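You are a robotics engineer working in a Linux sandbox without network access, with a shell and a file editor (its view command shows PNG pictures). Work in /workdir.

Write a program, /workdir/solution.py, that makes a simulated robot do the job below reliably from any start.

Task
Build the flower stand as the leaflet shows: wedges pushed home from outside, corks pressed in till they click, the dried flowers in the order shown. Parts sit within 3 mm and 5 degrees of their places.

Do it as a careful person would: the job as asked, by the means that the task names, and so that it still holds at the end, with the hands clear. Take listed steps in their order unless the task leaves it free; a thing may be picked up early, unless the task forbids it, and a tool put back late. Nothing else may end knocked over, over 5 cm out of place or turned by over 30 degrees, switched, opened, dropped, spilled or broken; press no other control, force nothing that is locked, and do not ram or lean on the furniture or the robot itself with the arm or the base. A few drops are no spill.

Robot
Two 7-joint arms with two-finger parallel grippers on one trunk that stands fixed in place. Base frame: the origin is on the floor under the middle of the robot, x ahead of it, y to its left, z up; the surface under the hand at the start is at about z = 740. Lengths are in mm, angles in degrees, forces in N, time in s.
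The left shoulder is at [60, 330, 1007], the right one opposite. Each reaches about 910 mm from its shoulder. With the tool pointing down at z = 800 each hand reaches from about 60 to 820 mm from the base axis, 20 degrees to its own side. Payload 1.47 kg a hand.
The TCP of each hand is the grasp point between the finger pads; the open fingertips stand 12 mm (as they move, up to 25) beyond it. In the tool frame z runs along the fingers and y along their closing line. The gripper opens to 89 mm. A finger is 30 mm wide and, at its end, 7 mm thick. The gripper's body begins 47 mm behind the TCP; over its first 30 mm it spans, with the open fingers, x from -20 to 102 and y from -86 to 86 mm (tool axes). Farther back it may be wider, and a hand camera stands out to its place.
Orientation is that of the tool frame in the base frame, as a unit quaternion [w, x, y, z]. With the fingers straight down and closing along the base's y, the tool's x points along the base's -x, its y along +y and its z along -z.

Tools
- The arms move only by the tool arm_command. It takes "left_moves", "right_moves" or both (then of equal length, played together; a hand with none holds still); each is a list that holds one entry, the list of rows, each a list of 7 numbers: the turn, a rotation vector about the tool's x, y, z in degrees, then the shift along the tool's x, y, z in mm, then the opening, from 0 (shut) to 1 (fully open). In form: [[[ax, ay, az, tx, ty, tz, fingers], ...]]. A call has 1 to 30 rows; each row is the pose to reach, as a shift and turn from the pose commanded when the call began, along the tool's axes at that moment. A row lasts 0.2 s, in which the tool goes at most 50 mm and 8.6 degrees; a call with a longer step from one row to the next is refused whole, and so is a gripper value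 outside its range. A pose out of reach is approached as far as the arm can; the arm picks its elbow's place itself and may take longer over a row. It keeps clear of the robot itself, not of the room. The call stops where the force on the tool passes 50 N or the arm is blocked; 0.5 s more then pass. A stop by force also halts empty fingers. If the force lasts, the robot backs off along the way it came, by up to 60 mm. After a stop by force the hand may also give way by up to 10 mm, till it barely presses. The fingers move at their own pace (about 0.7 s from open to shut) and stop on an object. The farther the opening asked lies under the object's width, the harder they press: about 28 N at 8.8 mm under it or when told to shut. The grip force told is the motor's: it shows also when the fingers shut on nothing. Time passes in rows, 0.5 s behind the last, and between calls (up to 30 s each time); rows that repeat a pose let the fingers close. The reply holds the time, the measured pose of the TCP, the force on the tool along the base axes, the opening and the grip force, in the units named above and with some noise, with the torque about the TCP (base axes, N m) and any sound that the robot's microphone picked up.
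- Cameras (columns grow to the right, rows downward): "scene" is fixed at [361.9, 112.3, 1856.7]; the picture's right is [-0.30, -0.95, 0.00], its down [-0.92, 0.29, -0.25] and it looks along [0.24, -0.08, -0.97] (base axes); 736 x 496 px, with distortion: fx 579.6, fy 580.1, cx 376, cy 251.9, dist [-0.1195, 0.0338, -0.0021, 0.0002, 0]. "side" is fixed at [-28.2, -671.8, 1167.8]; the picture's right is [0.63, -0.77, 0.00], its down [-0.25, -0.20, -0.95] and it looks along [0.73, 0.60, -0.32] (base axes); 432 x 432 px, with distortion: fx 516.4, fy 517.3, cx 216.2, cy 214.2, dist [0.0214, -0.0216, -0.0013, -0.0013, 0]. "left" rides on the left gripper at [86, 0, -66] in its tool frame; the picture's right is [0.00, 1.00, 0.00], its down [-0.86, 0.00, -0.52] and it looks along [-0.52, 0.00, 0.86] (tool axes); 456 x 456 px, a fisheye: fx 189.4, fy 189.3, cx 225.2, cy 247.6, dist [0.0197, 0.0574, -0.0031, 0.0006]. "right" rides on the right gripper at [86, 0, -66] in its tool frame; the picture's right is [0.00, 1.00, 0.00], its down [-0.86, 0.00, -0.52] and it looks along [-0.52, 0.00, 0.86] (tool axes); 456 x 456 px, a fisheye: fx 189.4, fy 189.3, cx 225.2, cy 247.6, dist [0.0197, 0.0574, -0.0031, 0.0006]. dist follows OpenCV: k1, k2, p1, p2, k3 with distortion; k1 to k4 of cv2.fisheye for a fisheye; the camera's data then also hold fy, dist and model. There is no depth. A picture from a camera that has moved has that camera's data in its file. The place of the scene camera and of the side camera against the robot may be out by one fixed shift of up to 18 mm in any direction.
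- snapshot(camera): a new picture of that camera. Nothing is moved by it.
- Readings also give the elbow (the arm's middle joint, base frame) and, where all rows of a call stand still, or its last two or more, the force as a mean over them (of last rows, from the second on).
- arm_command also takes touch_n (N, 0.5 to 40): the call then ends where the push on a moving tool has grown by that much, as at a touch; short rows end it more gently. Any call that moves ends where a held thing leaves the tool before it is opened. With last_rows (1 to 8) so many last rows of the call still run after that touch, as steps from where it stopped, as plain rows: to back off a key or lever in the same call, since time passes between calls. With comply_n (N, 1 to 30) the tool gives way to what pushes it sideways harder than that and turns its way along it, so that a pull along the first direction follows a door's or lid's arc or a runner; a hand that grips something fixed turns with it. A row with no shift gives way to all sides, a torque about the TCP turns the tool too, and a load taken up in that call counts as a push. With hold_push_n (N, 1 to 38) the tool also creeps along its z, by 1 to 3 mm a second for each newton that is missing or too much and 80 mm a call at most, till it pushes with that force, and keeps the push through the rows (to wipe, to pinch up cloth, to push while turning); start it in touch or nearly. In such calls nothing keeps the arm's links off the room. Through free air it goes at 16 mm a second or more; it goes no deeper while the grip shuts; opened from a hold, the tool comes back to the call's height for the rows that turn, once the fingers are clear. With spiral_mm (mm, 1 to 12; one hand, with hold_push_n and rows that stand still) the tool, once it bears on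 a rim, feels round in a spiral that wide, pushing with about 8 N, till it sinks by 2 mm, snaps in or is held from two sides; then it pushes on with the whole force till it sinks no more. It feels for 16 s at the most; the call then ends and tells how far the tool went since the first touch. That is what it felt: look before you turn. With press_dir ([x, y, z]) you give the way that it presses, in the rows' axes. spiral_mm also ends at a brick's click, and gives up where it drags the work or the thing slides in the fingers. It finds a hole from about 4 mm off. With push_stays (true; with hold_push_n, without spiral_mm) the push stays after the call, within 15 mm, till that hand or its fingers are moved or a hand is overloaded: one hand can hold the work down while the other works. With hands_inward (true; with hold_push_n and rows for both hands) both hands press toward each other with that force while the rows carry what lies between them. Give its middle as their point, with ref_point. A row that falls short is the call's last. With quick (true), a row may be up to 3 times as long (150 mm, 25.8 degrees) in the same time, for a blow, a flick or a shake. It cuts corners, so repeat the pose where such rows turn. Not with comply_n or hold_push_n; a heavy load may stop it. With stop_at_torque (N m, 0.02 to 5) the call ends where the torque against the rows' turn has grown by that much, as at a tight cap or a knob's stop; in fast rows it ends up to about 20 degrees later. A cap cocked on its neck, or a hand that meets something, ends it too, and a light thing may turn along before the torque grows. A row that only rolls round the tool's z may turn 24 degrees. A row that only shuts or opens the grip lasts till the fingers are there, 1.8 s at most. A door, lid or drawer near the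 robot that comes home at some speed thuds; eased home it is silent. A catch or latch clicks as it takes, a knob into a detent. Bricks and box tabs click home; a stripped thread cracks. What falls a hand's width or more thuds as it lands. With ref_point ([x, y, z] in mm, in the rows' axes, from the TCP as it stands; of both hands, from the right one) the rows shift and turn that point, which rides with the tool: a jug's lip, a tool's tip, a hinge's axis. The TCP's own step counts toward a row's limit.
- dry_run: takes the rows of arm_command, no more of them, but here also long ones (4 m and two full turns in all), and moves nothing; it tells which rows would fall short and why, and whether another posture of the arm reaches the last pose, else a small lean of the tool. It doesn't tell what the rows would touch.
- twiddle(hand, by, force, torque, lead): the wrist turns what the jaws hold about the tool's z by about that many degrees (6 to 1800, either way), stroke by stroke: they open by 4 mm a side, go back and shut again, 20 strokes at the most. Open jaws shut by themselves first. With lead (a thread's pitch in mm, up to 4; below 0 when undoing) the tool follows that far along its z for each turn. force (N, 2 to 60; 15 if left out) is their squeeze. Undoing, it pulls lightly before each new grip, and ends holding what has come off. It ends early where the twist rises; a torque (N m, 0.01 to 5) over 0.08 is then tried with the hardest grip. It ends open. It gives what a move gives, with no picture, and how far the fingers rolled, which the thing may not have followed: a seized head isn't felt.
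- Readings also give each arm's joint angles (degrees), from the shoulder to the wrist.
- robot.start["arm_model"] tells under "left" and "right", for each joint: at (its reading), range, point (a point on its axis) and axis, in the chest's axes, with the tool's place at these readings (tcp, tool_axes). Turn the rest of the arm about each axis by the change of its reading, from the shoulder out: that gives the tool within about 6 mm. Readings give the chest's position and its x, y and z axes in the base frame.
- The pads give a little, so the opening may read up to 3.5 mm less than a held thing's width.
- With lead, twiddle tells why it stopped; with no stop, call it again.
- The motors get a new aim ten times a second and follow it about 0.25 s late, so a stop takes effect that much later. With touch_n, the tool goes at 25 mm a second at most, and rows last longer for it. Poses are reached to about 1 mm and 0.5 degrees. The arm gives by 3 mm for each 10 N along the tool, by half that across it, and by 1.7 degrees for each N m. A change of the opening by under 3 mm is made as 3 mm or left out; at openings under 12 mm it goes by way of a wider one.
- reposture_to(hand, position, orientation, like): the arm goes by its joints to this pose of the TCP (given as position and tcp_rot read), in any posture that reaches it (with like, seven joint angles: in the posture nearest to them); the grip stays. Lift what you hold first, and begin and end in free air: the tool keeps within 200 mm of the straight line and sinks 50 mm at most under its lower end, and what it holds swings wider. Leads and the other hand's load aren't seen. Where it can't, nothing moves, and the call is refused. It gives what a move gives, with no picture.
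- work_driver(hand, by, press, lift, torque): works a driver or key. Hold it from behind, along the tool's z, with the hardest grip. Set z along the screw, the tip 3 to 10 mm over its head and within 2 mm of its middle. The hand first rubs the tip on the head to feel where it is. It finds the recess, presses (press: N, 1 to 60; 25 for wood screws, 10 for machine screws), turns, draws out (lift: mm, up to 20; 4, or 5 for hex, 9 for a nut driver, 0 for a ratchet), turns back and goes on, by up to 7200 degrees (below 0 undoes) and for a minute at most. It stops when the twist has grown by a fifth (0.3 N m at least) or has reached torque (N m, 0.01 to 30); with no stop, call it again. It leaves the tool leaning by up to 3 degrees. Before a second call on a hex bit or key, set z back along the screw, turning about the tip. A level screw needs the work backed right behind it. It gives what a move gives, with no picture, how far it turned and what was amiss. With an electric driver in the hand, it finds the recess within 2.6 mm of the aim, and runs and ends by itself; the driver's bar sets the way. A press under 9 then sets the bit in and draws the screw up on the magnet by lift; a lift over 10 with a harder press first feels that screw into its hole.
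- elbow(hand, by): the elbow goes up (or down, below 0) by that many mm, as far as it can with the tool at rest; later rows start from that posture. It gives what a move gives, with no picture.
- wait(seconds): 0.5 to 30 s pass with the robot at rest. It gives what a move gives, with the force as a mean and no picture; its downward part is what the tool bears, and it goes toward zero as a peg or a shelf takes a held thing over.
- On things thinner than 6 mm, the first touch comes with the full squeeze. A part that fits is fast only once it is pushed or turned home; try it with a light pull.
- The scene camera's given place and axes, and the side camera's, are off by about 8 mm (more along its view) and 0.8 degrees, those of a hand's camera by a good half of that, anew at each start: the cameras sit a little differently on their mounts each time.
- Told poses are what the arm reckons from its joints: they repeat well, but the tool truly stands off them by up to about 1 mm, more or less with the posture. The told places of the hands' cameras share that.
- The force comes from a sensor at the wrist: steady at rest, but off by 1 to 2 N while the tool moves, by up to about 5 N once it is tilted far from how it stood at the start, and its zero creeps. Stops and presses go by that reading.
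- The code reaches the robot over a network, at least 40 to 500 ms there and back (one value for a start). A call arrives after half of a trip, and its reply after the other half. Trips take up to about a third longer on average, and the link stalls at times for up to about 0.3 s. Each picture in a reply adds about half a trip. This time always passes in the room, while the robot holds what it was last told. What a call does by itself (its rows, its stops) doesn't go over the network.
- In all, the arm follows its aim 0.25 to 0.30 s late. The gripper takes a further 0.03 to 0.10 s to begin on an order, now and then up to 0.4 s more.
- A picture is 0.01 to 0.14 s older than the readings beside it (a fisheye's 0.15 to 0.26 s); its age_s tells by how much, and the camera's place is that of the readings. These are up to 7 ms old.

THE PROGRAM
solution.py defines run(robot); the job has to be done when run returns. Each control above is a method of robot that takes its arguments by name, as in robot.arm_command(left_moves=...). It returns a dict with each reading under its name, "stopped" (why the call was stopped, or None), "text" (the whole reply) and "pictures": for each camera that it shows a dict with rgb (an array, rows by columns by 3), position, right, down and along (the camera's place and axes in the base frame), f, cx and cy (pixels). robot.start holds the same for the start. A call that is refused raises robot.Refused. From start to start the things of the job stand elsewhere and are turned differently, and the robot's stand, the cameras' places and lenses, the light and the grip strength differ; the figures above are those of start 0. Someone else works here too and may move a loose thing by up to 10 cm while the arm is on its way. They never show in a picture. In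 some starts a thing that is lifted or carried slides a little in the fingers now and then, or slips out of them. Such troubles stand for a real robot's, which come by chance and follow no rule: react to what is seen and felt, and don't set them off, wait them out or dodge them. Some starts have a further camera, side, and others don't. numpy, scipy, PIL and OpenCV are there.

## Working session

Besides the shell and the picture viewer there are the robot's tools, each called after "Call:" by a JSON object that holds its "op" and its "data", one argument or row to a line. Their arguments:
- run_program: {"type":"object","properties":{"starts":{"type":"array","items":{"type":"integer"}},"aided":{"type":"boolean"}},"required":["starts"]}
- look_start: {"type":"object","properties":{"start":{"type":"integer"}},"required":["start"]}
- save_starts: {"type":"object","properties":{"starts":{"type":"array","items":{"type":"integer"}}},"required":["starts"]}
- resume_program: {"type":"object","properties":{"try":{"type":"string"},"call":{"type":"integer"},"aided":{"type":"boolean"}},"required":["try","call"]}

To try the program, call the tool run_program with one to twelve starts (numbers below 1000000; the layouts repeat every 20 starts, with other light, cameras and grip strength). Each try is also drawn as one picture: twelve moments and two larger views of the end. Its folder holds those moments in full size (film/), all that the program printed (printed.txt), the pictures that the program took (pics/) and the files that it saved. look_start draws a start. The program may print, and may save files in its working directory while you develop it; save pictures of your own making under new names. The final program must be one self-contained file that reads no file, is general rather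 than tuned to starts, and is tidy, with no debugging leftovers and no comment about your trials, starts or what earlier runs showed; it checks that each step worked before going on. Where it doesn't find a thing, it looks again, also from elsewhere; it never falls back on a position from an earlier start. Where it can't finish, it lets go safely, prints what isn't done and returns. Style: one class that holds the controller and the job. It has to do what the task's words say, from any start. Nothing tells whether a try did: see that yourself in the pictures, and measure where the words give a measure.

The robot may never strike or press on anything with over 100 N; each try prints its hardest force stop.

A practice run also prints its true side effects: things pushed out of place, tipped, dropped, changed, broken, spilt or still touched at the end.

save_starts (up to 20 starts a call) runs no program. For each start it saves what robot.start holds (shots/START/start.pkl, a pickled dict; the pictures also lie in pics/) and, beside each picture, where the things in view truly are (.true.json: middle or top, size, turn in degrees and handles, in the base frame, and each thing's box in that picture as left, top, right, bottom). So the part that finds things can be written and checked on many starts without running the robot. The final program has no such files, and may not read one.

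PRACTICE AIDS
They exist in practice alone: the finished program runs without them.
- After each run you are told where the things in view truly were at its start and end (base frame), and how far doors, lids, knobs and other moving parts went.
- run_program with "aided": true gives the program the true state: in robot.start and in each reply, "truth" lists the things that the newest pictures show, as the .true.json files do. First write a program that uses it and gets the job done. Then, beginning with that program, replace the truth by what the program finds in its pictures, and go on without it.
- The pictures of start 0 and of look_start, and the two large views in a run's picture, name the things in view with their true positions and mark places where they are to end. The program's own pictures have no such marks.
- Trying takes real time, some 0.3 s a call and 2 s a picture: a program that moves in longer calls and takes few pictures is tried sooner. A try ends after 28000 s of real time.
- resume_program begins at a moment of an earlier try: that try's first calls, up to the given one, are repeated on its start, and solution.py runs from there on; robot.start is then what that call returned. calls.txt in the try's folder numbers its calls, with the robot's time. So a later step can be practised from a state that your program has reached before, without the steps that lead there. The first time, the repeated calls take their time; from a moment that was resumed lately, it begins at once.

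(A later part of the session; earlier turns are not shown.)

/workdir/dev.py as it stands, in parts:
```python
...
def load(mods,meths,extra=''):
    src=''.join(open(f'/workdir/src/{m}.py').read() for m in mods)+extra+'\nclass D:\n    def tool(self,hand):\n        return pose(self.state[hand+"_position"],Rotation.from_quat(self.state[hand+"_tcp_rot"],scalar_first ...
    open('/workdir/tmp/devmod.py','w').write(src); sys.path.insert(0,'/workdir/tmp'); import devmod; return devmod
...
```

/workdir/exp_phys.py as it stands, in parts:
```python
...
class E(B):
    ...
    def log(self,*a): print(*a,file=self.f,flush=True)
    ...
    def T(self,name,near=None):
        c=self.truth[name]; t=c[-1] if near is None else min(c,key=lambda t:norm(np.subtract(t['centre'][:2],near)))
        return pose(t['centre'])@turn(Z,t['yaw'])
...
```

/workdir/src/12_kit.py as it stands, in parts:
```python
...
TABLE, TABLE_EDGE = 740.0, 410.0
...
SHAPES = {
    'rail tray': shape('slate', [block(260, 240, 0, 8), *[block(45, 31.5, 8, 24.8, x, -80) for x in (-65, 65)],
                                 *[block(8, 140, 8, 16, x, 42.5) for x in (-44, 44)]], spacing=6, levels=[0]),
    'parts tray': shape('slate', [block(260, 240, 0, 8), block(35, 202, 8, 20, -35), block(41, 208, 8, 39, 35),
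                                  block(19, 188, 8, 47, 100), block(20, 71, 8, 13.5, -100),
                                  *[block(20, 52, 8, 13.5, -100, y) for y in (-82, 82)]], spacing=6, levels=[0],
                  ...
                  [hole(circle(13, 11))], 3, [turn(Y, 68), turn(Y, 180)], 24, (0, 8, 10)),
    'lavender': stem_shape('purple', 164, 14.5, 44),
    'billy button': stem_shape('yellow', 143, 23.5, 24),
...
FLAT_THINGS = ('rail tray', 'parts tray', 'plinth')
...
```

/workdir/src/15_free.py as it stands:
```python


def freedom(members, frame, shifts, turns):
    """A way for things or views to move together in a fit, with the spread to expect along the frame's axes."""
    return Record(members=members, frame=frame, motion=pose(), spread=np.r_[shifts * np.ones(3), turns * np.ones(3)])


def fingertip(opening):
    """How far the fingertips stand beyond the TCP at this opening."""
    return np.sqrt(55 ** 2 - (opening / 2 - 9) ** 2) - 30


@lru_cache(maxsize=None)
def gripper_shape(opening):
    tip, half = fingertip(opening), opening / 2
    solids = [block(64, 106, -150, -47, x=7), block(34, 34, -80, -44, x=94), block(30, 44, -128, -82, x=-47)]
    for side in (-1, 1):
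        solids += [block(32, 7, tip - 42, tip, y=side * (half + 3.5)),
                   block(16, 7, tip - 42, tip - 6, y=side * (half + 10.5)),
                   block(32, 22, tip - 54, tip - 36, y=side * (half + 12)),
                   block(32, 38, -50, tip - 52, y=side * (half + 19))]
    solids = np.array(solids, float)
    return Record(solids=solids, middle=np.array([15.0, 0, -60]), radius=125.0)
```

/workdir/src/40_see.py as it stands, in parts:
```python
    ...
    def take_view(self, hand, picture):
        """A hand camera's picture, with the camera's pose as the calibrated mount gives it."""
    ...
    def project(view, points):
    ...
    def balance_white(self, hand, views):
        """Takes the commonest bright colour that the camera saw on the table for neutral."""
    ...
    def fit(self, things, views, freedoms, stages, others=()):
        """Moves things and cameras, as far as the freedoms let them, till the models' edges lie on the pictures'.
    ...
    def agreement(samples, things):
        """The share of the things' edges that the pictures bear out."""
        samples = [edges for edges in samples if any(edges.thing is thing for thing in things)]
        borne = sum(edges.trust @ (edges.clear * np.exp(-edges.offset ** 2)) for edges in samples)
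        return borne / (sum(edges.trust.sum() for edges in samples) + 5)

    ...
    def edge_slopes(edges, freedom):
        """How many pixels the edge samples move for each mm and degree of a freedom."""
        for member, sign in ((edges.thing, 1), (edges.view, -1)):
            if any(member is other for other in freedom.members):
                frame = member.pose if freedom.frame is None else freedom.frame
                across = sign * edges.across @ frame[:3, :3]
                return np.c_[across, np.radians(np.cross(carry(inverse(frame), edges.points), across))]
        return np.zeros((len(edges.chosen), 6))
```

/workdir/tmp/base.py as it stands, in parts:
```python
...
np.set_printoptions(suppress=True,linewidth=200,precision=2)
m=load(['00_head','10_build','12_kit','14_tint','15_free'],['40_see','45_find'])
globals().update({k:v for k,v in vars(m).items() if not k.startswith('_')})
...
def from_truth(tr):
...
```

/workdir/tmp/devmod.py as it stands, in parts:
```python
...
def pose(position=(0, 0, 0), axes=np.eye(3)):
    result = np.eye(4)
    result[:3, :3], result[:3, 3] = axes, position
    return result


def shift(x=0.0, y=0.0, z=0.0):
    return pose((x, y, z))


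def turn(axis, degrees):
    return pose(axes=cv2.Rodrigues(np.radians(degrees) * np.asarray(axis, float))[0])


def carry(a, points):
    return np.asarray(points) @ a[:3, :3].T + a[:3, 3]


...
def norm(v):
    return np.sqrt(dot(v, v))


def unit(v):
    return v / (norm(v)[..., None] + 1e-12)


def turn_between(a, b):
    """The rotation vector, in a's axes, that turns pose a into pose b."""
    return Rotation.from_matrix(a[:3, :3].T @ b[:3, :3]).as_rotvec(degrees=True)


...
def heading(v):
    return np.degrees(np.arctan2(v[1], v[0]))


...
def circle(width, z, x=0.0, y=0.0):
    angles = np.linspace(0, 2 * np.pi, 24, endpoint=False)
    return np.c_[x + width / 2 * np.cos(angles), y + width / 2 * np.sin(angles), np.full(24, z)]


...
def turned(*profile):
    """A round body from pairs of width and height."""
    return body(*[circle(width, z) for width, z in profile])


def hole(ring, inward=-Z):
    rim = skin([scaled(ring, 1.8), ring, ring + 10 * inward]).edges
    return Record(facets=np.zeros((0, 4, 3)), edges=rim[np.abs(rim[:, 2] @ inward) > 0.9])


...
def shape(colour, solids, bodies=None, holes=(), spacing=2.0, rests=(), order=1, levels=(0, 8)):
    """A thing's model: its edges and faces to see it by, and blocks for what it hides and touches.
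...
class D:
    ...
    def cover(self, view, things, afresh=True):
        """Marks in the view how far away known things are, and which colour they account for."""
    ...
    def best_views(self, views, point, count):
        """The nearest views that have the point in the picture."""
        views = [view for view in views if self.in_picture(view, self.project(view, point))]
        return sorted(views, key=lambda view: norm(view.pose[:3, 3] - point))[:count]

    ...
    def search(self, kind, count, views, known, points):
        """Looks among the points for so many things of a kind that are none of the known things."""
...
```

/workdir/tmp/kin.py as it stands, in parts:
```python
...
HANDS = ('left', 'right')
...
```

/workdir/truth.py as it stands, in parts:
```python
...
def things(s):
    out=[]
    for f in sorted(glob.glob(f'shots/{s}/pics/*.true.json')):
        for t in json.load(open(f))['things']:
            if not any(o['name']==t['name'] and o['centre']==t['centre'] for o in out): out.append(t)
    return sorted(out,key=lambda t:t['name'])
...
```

View /workdir/tmp/a.png

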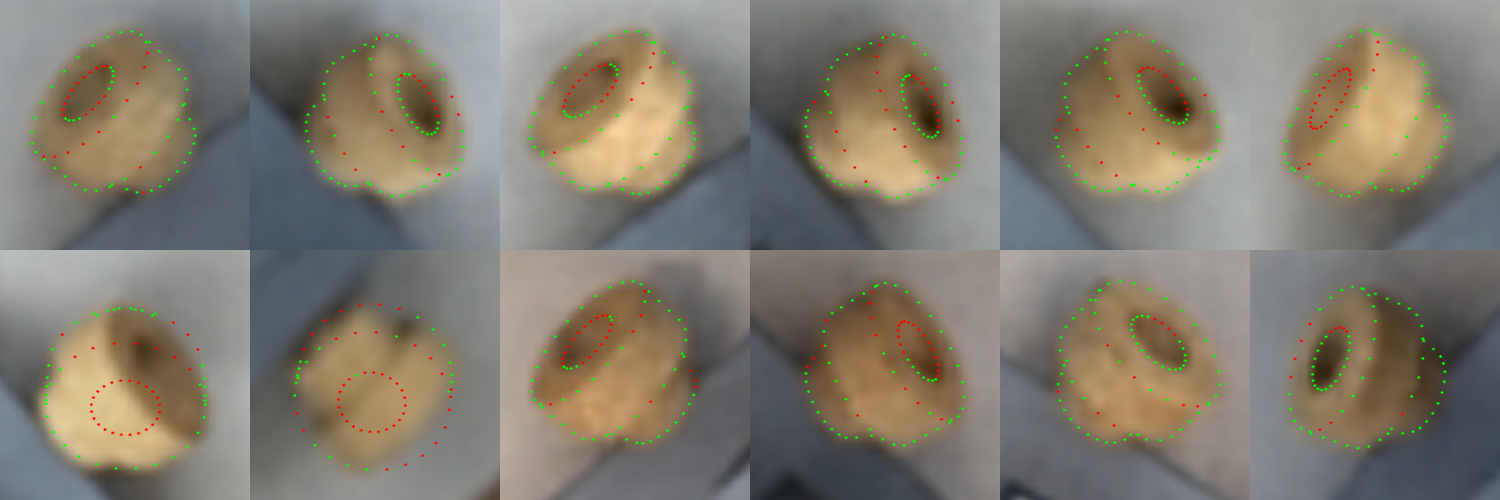

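```bash
cd /workdir; python3 - <<'E'
s=open('/workdir/src/12_kit.py').read()
a=s.index("    'cork':"); b=s.index("    'lavender'")
s=s[:a]+"""    'cork': shape('oak', [rod(28, 0, 11), rod(19, -10, 0)], [turned((17, -10), (21, -6), (21, 0), (28, 0), (28, 11))],
                  [hole(circle(12.3, 11))], 3, [turn(Y, 62), turn(Y, 180)], 24, (0, 8, 10)),
"""+s[b:]
s+="""KIT = ('plinth', 'pale rail', 'dark rail', 'parts tray', 'rail tray', 'post', 'post', 'billy button', 'lavender',
       'globe amaranth', 'bunny tail', *['cork'] * 4, 'wedge', 'wedge', *['tube'] * 4, 'sign')
"""
open('/workdir/src/12_kit.py','w').write(s)
E
cat > src/50_world.py <<'E'

    # ------------------------------------------------------------ keeping track of where things are

    def known(self, *left_out):
        return [thing for thing in self.things if thing.pose is not None and not among(thing, left_out)]

    def of_kind(self, kind):
        return [thing for thing in self.things if thing.kind == kind]

    def stand(self):
        """The plinth and all that has been put on it."""
        return [self.plinth, *[thing for thing in self.things if thing.seat is not None]]

    def search_points(self, kind, around, reach):
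        """A grid of the points within reach of a place that a thing of that kind might fill."""
        model = SHAPES[kind]
        heights = {round(level + z - carry(rest, model.corners)[:, 2].min()) for rest in model.rests
                   for level in model.levels[:2] for z in [carry(rest, model.middle)[2]]}
        if kind in ('post', 'tube'):
            heights |= {25, 80}
        if reach < 400 and kind not in FLAT_THINGS:
            heights |= {30, 45, 60, 80, 100, 120, 135}
        step = np.clip(model.span / 6, 4, 12)
        points = np.stack(np.meshgrid(np.arange(TABLE_EDGE, 890, step), np.arange(-700, 600, step),
                                      TABLE + np.array(sorted(heights))), -1).reshape(-1, 3)
        return points[norm(points[:, :2] - around[:2]) < reach].astype(np.float32)

    def find_lost(self, views, around, reach, kinds=KIT):
        """Searches the views, within reach of a place, for the things whose whereabouts are unknown."""
        for view in views:
            self.cover(view, self.known())
        for kind in dict.fromkeys(kinds):
            lost = [thing for thing in self.of_kind(kind) if thing.pose is None]
            found = self.sign_in_holder(views) if kind == 'sign' and lost else []
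            if lost and not found:
                found = self.search(kind, len(lost), views, self.known(), self.search_points(kind, around, reach))
            for thing, match in zip(lost, found):
                thing.pose, thing.level = match.pose, match.level

    def sign_in_holder(self, views):
        """The sign has the tray's colour, so on the tray it is told by its edges alone."""
        tray = self.of_kind('parts tray')[0]
        if tray.pose is None:
            return []
        place = tray.pose @ shift(-100, 0, 8) @ turn(Z, -90)
        views = self.best_views(views, place[:3, 3], 4)
        sign = Record(shape=SHAPES['sign'], pose=place, level=True)
        samples = self.fit([sign], views, [freedom([sign], place, (1, 0.4, 0.1), (1, 0.1, 0.5))], STAGES[2:], self.known())
        self.log('sign', self.agreement(samples, [sign]), self.lettering(sign.pose, views), self.lettering(sign.pose @ turn(Z, 180), views))  #DBG
        return [sign] if self.agreement(samples, [sign]) > 0.2 else []

    def lettering(self, place, views):
        """How much the face that a sign in this pose turns to the front varies in brightness."""
        points = carry(place, np.stack(np.meshgrid(np.arange(-22.0, 23), -2, np.arange(11.0, 26)), -1).reshape(-1, 3))
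        facing = [unit(view.pose[:3, 3] - place[:3, 3]) @ -place[:3, 1] for view in views]
        view = views[np.argmax(facing)]
        return np.log(cv2.remap(view.rgb, self.project(view, points)[None], None, cv2.INTER_LINEAR) + 5)[..., 1].std() if max(facing) > 0.25 else 0.0

    def calibrate(self, views):
        """Finds the large things and, by them, how the cameras truly sit on the hands."""
        large = self.things[:5]
        for hand in HANDS:
            self.balance_white(hand, [view for view in views if view.hand == hand])
        for self.sure, stages in ((0.0, [(reach, True) for reach in (12, 10, 8, 6, 4, 3)]),
                                  (0.4, [(reach, False) for reach in (5, 4, 3, 2, 2, 1.5)])):
            for thing in self.things:
                thing.pose = None
            self.find_lost(views, np.zeros(3), np.inf, [thing.kind for thing in large])
            mounts = [freedom([view for view in views if view.hand == hand], None, 6, 0.7) for hand in HANDS]
            shakes = [freedom([view], None, 0.3, 0.08) for view in views]
            places = [freedom([thing], thing.pose, (8, 8, 0.05), (0.02, 0.02, 3)) for thing in self.known()]
            self.fit(self.known(), views, mounts + shakes + places, stages)
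            for hand, mount in zip(HANDS, mounts):
                self.mounts[hand] = self.mounts[hand] @ mount.motion
E
python3 - <<'E'
s=open('/workdir/src/15_free.py').read()
s='''

def among(thing, things):
    return any(thing is other for other in things)
'''+s
open('/workdir/src/15_free.py','w').write(s)
s=open('/workdir/src/40_see.py').read()
s=s.replace("if any(member is other for other in freedom.members):","if among(member, freedom.members):").replace("if any(edges.thing is thing for thing in things)]","if among(edges.thing, things)]")
open('/workdir/src/40_see.py','w').write(s)
s=open('/workdir/tmp/base.py').read()
s=s.replace("['40_see','45_find']","['40_see','45_find','50_world']")
open('/workdir/tmp/base.py','w').write(s)
E
cat > tmp/det.py <<'E'
exec(open('tmp/base.py').read())
import truth
for s in map(int,sys.argv[1:]):
    shots=pickle.load(open(f'runs/005_start{s}/shots.pkl','rb'))[0][:8]
    d=D(); d.mounts={}; d.rays={}; d.whites={}; d.random=np.random.default_rng(0); d.lines=[]; d.log=lambda *a:d.lines.append(' '.join(map(str,a))); V=[]
    d.things=[Record(kind=k,shape=SHAPES[k],pose=None,seat=None,level=True) for k in KIT]
    for c,pic,state,*_ in shots: d.state=state; V.append(d.take_view(c,pic))
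    t0=time.time(); d.calibrate(V); t1=time.time(); d.find_lost(V,np.zeros(3),np.inf); t2=time.time()
    th=from_truth(truth.things(s)); line=f'{s}: {t1-t0:.1f}s {t2-t1:.1f}s'; worst=0
    for o in d.things:
        if o.pose is None: line+=f' | {o.kind} LOST'; continue
        S=o.shape; c=carry(o.pose,(S.corners.min(0)+S.corners.max(0))/2); tilt=np.degrees(np.arccos(np.clip(o.pose[2,2],-1,1))); T=[t for t in th if t.kind==o.kind]
        if o.kind=='cork':
            if not o.level or tilt>70: line+=f' | cork {c.round()} t{tilt:.0f}'
            continue
        if T[0].t is None:
            e=norm((o.pose-T[0].pose)[:3,3]); y=norm(turn_between(o.pose,T[0].pose)); et=0
        else:
            t=min(T,key=lambda t:norm(c-t.t['centre'])); e=norm(c-t.t['centre']); et=tilt-t.t['tilt']; n=360/len(S.symmetries)
            y=(heading(o.pose[:,0])-t.t['yaw']+n/2)%n-n/2 if n>20 and t.t['tilt']<45 else 0
        if e>1.6 or abs(y)>3 or abs(et)>3: line+=f" | {o.kind} e{e:.1f} y{y:.0f} t{tilt:.0f}({et:+.0f}){'L' if o.level else 'F'}"
    print(line); open(f'tmp/det{s}.txt','w').write('\n'.join(d.lines))
E
cat > run2.sh <<'E'
#!/bin/bash
# run2.sh script args... : split args over two processes
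f=$1; shift; a=(); b=(); i=0; for x in "$@"; do if ((i%2)); then b+=($x); else a+=($x); fi; ((i++)); done
export OMP_NUM_THREADS=1 OPENBLAS_NUM_THREADS=1
python3 -c "import sys; sys.path.insert(0,'.'); exec(open('$f').read())" "${a[@]}" > tmp/o1.txt 2>&1 &
sleep 1; python3 -c "import sys; sys.path.insert(0,'.'); exec(open('$f').read())" "${b[@]}" > tmp/o2.txt 2>&1; wait; cat tmp/o1.txt tmp/o2.txt
E
chmod +x run2.sh; ./run2.sh tmp/det.py 0 1 3 5 7 9 12 14 15 16 17 18; cat tmp/det0.txt | cut -c1-110 | head -16; grep -h sign tmp/det*.txt | cut -c1-70
```

```text
0: 5.8s 11.0s | pale rail e2.1 y0 t1(+1)F | dark rail e27.1 y0 t0(+0)L | parts tray LOST | billy button e2.1 y0 t0(-1)L | globe amaranth e2.2 y0 t0(-1)L | bunny tail e3.4 y0 t3(+2)F | wedge e638.4 y-20 t91(+91)F | sign e32.9 y-180 t86(+86)F
3: 5.4s 7.7s | pale rail e3.6 y1 t0(+0)F | dark rail e5.7 y0 t1(+1)F | rail tray LOST | post e1.7 y2 t0(+0)L | billy button e2.4 y0 t0(-1)L | lavender e1.9 y0 t0(-1)L | bunny tail e2.2 y0 t2(+1)F | wedge e2.2 y0 t90(-19)L
7: 5.8s 9.9s | plinth e0.9 y-180 t0(+0)L | billy button e1.8 y0 t0(-1)L
12: 6.2s 13.2s | pale rail e4.2 y-0 t0(+0)F | dark rail e4.9 y-0 t0(+0)F | parts tray LOST | rail tray e572.6 y3 t0(+0)L | post e2.7 y0 t77(-1)F | sign e496.2 y-88 t94(+94)F
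15: 5.6s 12.9s | parts tray LOST | rail tray e587.2 y2 t0(+0)L | billy button LOST | lavender e1.9 y0 t2(+1)F | globe amaranth e2.4 y0 t0(-1)L | cork [ 570. -302.  755.] t58 | cork [ 565. -142.  762.] t1 | wedge LOST | tube e2.7 y0 t90(+0)F | sign e637.4 y92 t85(+85)F
17: 5.0s 8.9s | plinth e15.2 y0 t0(+0)L | pale rail e2.4 y-0 t1(+1)F | post e1.6 y0 t90(+0)L | billy button e1.9 y0 t2(+1)F | globe amaranth e1.7 y0 t0(-1)L
1: 6.0s 10.3s | parts tray LOST | rail tray e588.3 y7 t0(+0)L | billy button e2.2 y0 t0(-1)L | wedge LOST | sign e639.8 y-84 t91(+91)F
5: 6.1s 12.6s | pale rail e24.7 y0 t1(+1)F | dark rail e3.4 y0 t1(+1)F | parts tray LOST | rail tray e602.2 y169 t0(+0)L | billy button e1.8 y0 t0(-1)L | wedge LOST | sign e654.3 y-79 t92(+92)F
9: 6.0s 13.3s | pale rail LOST | dark rail e24.7 y0 t1(+1)F | rail tray LOST | billy button e1.8 y0 t0(-1)L | lavender e1.8 y0 t0(-1)L | bunny tail LOST | wedge e716.1 y4 t90(+90)F | tube e2.1 y0 t90(+0)F
14: 5.6s 7.0s | pale rail e2.7 y0 t0(+0)F | dark rail e3.0 y0 t0(+0)F | billy button e1.8 y0 t0(-1)L | lavender e1.6 y0 t2(+1)F | bunny tail e1.8 y0 t2(+1)F
16: 5.7s 11.7s | parts tray LOST | rail tray e572.9 y15 t0(+0)L | billy button LOST | wedge e0.6 y0 t92(-6)F | wedge LOST | sign e633.7 y-105 t85(+85)F
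18: 6.3s 9.8s | dark rail e4.8 y-0 t0(+0)F | parts tray LOST | rail tray e581.2 y1 t0(+0)L | bunny tail e2.6 y0 t3(+2)F | wedge e1.5 y0 t18(+5)L | wedge e1.5 y-2 t18(+4)L | sign e633.1 y89 t90(+90)L
search plinth 256 170 [573.   46.5 751.7] fill 0.91 edges 0.54 True
search pale rail 157 130 [644.9 340.3 758.1] fill 0.70 edges 0.51 False
search dark rail 130 130 [631.5 439.2 761. ] fill 0.49 edges 0.32 True
search parts tray 391 285 [ 589.7 -272.6  763.6] fill 0.79 edges 0.15 True
search rail tray 156 156 [644.9 339.2 752.3] fill 0.59 edges 0.33 True
search plinth 260 178 [574.8  45.6 750.8] fill 0.99 edges 0.84 True
search pale rail 160 127 [641.5 338.1 759. ] fill 0.71 edges 0.76 False
search dark rail 124 124 [644.6 426.9 760.8] fill 0.51 edges 0.40 True
search parts tray 384 277 [ 613.2 -264.4  763.5] fill 0.80 edges 0.14 True
search parts tray 107 107 [616.9 309.9 763.5] fill 0.27 edges 0.09 True
search rail tray 472 314 [ 618.1 -270.1  752.4] fill 0.80 edges 0.23 True
search rail tray 158 158 [638.  341.5 752.3] fill 0.65 edges 0.32 True
search parts tray 279 279 [ 589.7 -279.7  763.4] fill 0.78 edges 0.15 True
search post 320 76 [739.1 157.1 794. ] fill 0.95 edges 0.58 True
search post 244 64 [600.6 281.4 802. ] fill 0.93 edges 0.56 True
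search billy button 25 25 [ 702.7 -182.8  879. ] fill 0.40 edges 0.38 True
search sign 7443 612 [ 519.7 -271.4  785.7] fill 0.99 edges 0.31 False
search sign 6831 610 [ 599.7 -287.3  776.4] fill 0.99 edges 0.30 False
search sign 6221 592 [ 599.7 -276.   775.7] fill 0.97 edges 0.27 False
search sign 5629 591 [ 608.1 -261.5  781. ] fill 0.99 edges 0.25 False
search sign 5038 535 [ 521.8 -264.9  787. ] fill 0.99 edges 0.33 False
search sign 3754 609 [635.2 298.9 791. ] fill 0.94 edges 0.29 False
search sign 3145 607 [518.6 284.8 788.1] fill 0.97 edges 0.25 False
search sign 2538 495 [519.7 285.  788.4] fill 0.98 edges 0.25 False
search sign 2043 412 [651.3 291.9 774.5] fill 0.99 edges 0.30 False
search sign 1631 286 [575.7 415.2 754.7] fill 0.90 edges 0.43 False
search sign 3868 605 [599.2 123.3 790.9] fill 0.93 edges 0.30 False
search sign 3263 592 [562.9 121.4 791. ] fill 0.91 edges 0.34 False
search sign 2671 562 [657.2 126.  790.7] fill 0.92 edges 0.32 False
search sign 2109 362 [577.2 122.1 790.9] fill 0.91 edges 0.31 False
search sign 1747 293 [576.3 247.  750. ] fill 0.86 edges 0.24 True
sign 0.5102080482304853 0.0 0.3823728
search sign 3647 604 [588.3 344.  794.1] fill 0.90 edges 0.30 False
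search sign 3043 582 [579.2 343.  794. ] fill 0.91 edges 0.29 False
search sign 2461 429 [607.  344.9 794. ] fill 0.90 edges 0.26 False
search sign 2032 307 [579.8 462.3 755.5] fill 0.92 edges 0.47 False
search sign 3736 581 [648.1 224.8 781. ] fill 0.93 edges 0.22 False
search sign 3155 587 [538.1 232.7 769.9] fill 0.98 edges 0.25 False
search sign 2568 482 [531.  246.9 778.6] fill 0.91 edges 0.23 False
search sign 2086 293 [567.8 366.8 754.8] fill 0.94 edges 0.39 False
search sign 1793 290 [623.4 351.5 755.4] fill 0.96 edges 0.39 False
sign 0.5151503159669993 0.0 0.15355979
search sign 3918 602 [582.1 232.5 794.6] fill 0.93 edges 0.34 False
search sign 3316 606 [581.6 233.1 794.6] fill 0.94 edges 0.34 False
search sign 2710 436 [547.7 233.8 793.9] fill 0.95 edges 0.34 False
search sign 2274 402 [635.6 220.9 774.2] fill 0.99 edges 0.36 False
search sign 1872 306 [587.  356.9 750. ] fill 0.94 edges 0.39 True
sign 0.4785535635743686 0.0 0.13532512
search sign 3346 573 [750.  320.8 774.1] fill 0.93 edges 0.23 False
search sign 2773 514 [612.6 282.1 770.1] fill 0.99 edges 0.27 False
search sign 2259 446 [701.1 279.1 741.9] fill 0.98 edges 0.29 True
search sign 1813 368 [612.7 281.9 770.4] fill 0.99 edges 0.24 False
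search sign 1445 281 [630.1 421.1 751.9] fill 0.91 edges 0.43 False
sign 0.4963701128139042 0.0 0.14078738
sign 0.4992375010181907 0.0 0.1566864
```

```bash
cd /workdir; ls; wc -l src/*; cat src/00_head.py src/10_build.py
```

```text
cam.py
dev.py
exp_kin.py
exp_phys.py
exp_survey.py
explore1.py
mkphys.py
mont.py
pics
run2.sh
runs
shots
solution.py
src
start0
tmp
truth.py
   91 src/00_head.py
  130 src/10_build.py
   77 src/12_kit.py
   31 src/14_tint.py
   27 src/15_free.py
   66 src/30_arm.py
  188 src/40_see.py
  169 src/45_find.py
   74 src/50_world.py
  853 total
"""Builds the flower stand of the leaflet with a two-armed robot.

Lengths are in mm, angles in degrees and forces in N. A pose is a 4x4 matrix in the base frame.
"""
from functools import lru_cache
from types import SimpleNamespace as Record

import cv2
import numpy as np
from numpy.linalg import inv as inverse
from scipy.spatial import cKDTree
from scipy.spatial.transform import Rotation

HANDS = ('left', 'right')
X, Y, Z = np.eye(3)


# ---------------------------------------------------------------- geometry

def pose(position=(0, 0, 0), axes=np.eye(3)):
    result = np.eye(4)
    result[:3, :3], result[:3, 3] = axes, position
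    return result


def shift(x=0.0, y=0.0, z=0.0):
    return pose((x, y, z))


def turn(axis, degrees):
    return pose(axes=cv2.Rodrigues(np.radians(degrees) * np.asarray(axis, float))[0])


def carry(a, points):
    return np.asarray(points) @ a[:3, :3].T + a[:3, 3]


def carry_all(poses, points):
    return points @ poses[:, :3, :3].transpose(0, 2, 1) + poses[:, None, :3, 3]


def motions(shifts, turns):
    """A stack of poses from rows of shifts and of rotation vectors."""
    result = np.tile(np.eye(4), (len(shifts), 1, 1))
    result[:, :3, :3], result[:, :3, 3] = Rotation.from_rotvec(turns, degrees=True).as_matrix(), shifts
    return result


def about(point, motion):
    return pose(point) @ motion @ pose(-np.asarray(point))


def moved(a, by):
    return pose(a[:3, 3] + by, a[:3, :3])


def dot(a, b):
    return np.einsum('...i,...i->...', a, b)


def norm(v):
    return np.sqrt(dot(v, v))


def unit(v):
    return v / (norm(v)[..., None] + 1e-12)


def turn_between(a, b):
    """The rotation vector, in a's axes, that turns pose a into pose b."""
    return Rotation.from_matrix(a[:3, :3].T @ b[:3, :3]).as_rotvec(degrees=True)


def blend(a, b, share):
    return moved(a @ turn(turn_between(a, b), share), share * (b - a)[:3, 3])


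def tip_onto(a, b):
    """The shortest turn that takes direction a to direction b."""
    axis = np.cross(a, b)
    return turn(unit(axis), np.degrees(np.arctan2(norm(axis), a @ b)))


def heading(v):
    return np.degrees(np.arctan2(v[1], v[0]))


def tool_pose(position, yaw, lean=0.0):
    """Fingers down, the camera looking toward yaw; a lean swings the fingers that way."""
    return moved(turn(Z, yaw) @ turn(Y, 180 - lean), position)



# ---------------------------------------------------------------- shapes

def oblong(size_x, size_y, z, x=0.0, y=0.0):
    return np.array([[x + i * size_x / 2, y + j * size_y / 2, z]
                     for i, j in ((-1, -1), (1, -1), (1, 1), (-1, 1))])


def circle(width, z, x=0.0, y=0.0):
    angles = np.linspace(0, 2 * np.pi, 24, endpoint=False)
    return np.c_[x + width / 2 * np.cos(angles), y + width / 2 * np.sin(angles), np.full(24, z)]


def scaled(ring, factor):
    return ring.mean(0) + factor * (ring - ring.mean(0))


def skin(rings):
    """The surface through the rings: its facets, and its outer edges.

    An edge holds its start, its end, and the normals and middles of the two facets that meet there.
    """
    a = np.array(rings, float)
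    b = np.roll(a, -1, 1)
    normals = unit(np.cross(b[1:] - a[:-1], a[1:] - b[:-1]))
    facets = np.stack([a[:-1], b[:-1], b[1:], a[1:]], 2)
    middles = facets.mean(2)
    around = np.stack([a[1:-1], b[1:-1], normals[:-1], normals[1:], middles[:-1], middles[1:]], 2)
    along = np.stack([a[:-1], a[1:], np.roll(normals, 1, 1), normals, np.roll(middles, 1, 1), middles], 2)
    edges = np.concatenate([around.reshape(-1, 6, 3), along.reshape(-1, 6, 3)])
    return Record(facets=facets.reshape(-1, 4, 3), edges=edges[dot(edges[:, 5] - edges[:, 4], edges[:, 2]) < -1e-3])


def body(*rings):
    return skin([scaled(rings[0], 0.01), *rings, scaled(rings[-1], 0.01)])


def turned(*profile):
    """A round body from pairs of width and height."""
    return body(*[circle(width, z) for width, z in profile])


def hole(ring, inward=-Z):
    rim = skin([scaled(ring, 1.8), ring, ring + 10 * inward]).edges
    return Record(facets=np.zeros((0, 4, 3)), edges=rim[np.abs(rim[:, 2] @ inward) > 0.9])


def block(size_x, size_y, bottom, top, x=0.0, y=0.0, round_off=False):
    """A box or an upright cylinder: its middle, its half sizes, and whether it is round."""
    return [x, y, (bottom + top) / 2, size_x / 2, size_y / 2, (top - bottom) / 2, round_off]


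def rod(width, bottom, top):
    return block(width, width, bottom, top, round_off=True)


def block_body(solid):
    x, y, z, half_x, half_y, half_z, _ = solid
    return body(*[oblong(2 * half_x, 2 * half_y, z + side * half_z, x, y) for side in (-1, 1)])


def surface(solids, spacing):
    """Points all over the faces of the blocks."""
    clouds = []
    for solid in np.array(solids, float):
        half = solid[3:6]
        ticks = [np.linspace(-1, 1, int(np.ceil(2 * size / spacing)) + 1) for size in half]
        for k in range(3):
            face = np.stack(np.meshgrid(*ticks[:k], [-1, 1], *ticks[k + 1:]), -1).reshape(-1, 3)
            if solid[6]:
                face[:, :2] /= np.maximum(1, norm(face[:, :2]))[:, None]
            clouds.append(solid[:3] + face * half)
    return np.unique(np.concatenate(clouds), axis=0)


def edge_samples(edges, spacing):
    counts = np.maximum(1, np.round(norm(edges[:, 1] - edges[:, 0]) / spacing)).astype(int)
    shares = np.concatenate([(np.arange(count) + 0.5) / count for count in counts])[:, None]
    edges = np.repeat(edges, counts, 0)
    tangents = unit(edges[:, 1] - edges[:, 0])
    return Record(points=edges[:, 0] + shares * (edges[:, 1] - edges[:, 0]), tangents=tangents, normals=edges[:, 2:4],
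                  widths=2 * norm(np.cross(edges[:, 4:] - edges[:, :1], tangents[:, None])),
                  smooth=dot(edges[:, 2], edges[:, 3]) > 0.85)


def face_samples(facets, count=240):
    """Points spread evenly over the facets, with normals as long as the area that each stands for."""
    normals = np.cross(facets[:, 2] - facets[:, 0], facets[:, 3] - facets[:, 1]) / 2
    areas, steps = np.cumsum(norm(normals)), np.arange(count) + 0.5
    chosen = np.searchsorted(areas, steps / count * areas[-1])
    u, v = (steps * 0.7549 % 1)[:, None], (steps * 0.5698 % 1)[:, None]
    a, b, c, d = facets[chosen].transpose(1, 0, 2)
    return Record(points=(a + u * (b - a)) * (1 - v) + (d + u * (c - d)) * v,
                  normals=unit(normals[chosen]) * areas[-1] / count)


def shape(colour, solids, bodies=None, holes=(), spacing=2.0, rests=(), order=1, levels=(0, 8)):
    """A thing's model: its edges and faces to see it by, and blocks for what it hides and touches.

    The rests are the ways in which it can lie other than upright, the levels the heights over the table at which it
    may do so; order counts the turns about z after which it looks the same.
    """
    skins = [*(bodies or map(block_body, solids)), *holes]
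    facets = np.concatenate([each.facets for each in skins])
    corners = np.unique(facets.reshape(-1, 3).round(2), axis=0)
    middle = (corners.min(0) + corners.max(0)) / 2
    span = norm(corners - middle).max()
    return Record(colour=colour, solids=np.array(solids, float), cloud=surface(solids, 2.0), corners=corners,
                  edges=edge_samples(np.concatenate([each.edges for each in skins]), spacing),
                  faces=face_samples(facets), middle=middle, span=span, radius=span,
                  rests=np.array([pose(), *rests]), levels=np.array(levels),
                  symmetries=np.array([turn(Z, 360 * k / order) for k in range(order)]))


def first_hit(solids, origin, rays, margin):
    """How far each ray goes before it meets one of the blocks, grown by margin."""
    result = np.full(len(rays), np.inf)
    steps = 1 / np.where(np.abs(rays.T) < 1e-6, 1e-6, rays.T)
    for solid in solids:
        start, half = origin - solid[:3], np.maximum(solid[3:6] + margin, 0.1)
        middle, span = -start[:, None] * steps, half[:, None] * np.abs(steps)
        enter, leave = (middle - span).max(0), (middle + span).min(0)
        if solid[6]:
            flat = rays[:, 0] ** 2 + rays[:, 1] ** 2 + 1e-12
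            nearest = -rays[:, :2] @ start[:2] / flat
            chord = np.sqrt(np.maximum(nearest ** 2 + (half[0] ** 2 - start[:2] @ start[:2]) / flat, 0))
            enter, leave = np.maximum(enter, nearest - chord), np.minimum(leave, nearest + chord)
        result = np.where((0 < enter) & (enter < leave) & (enter < result), enter, result)
    return result
```

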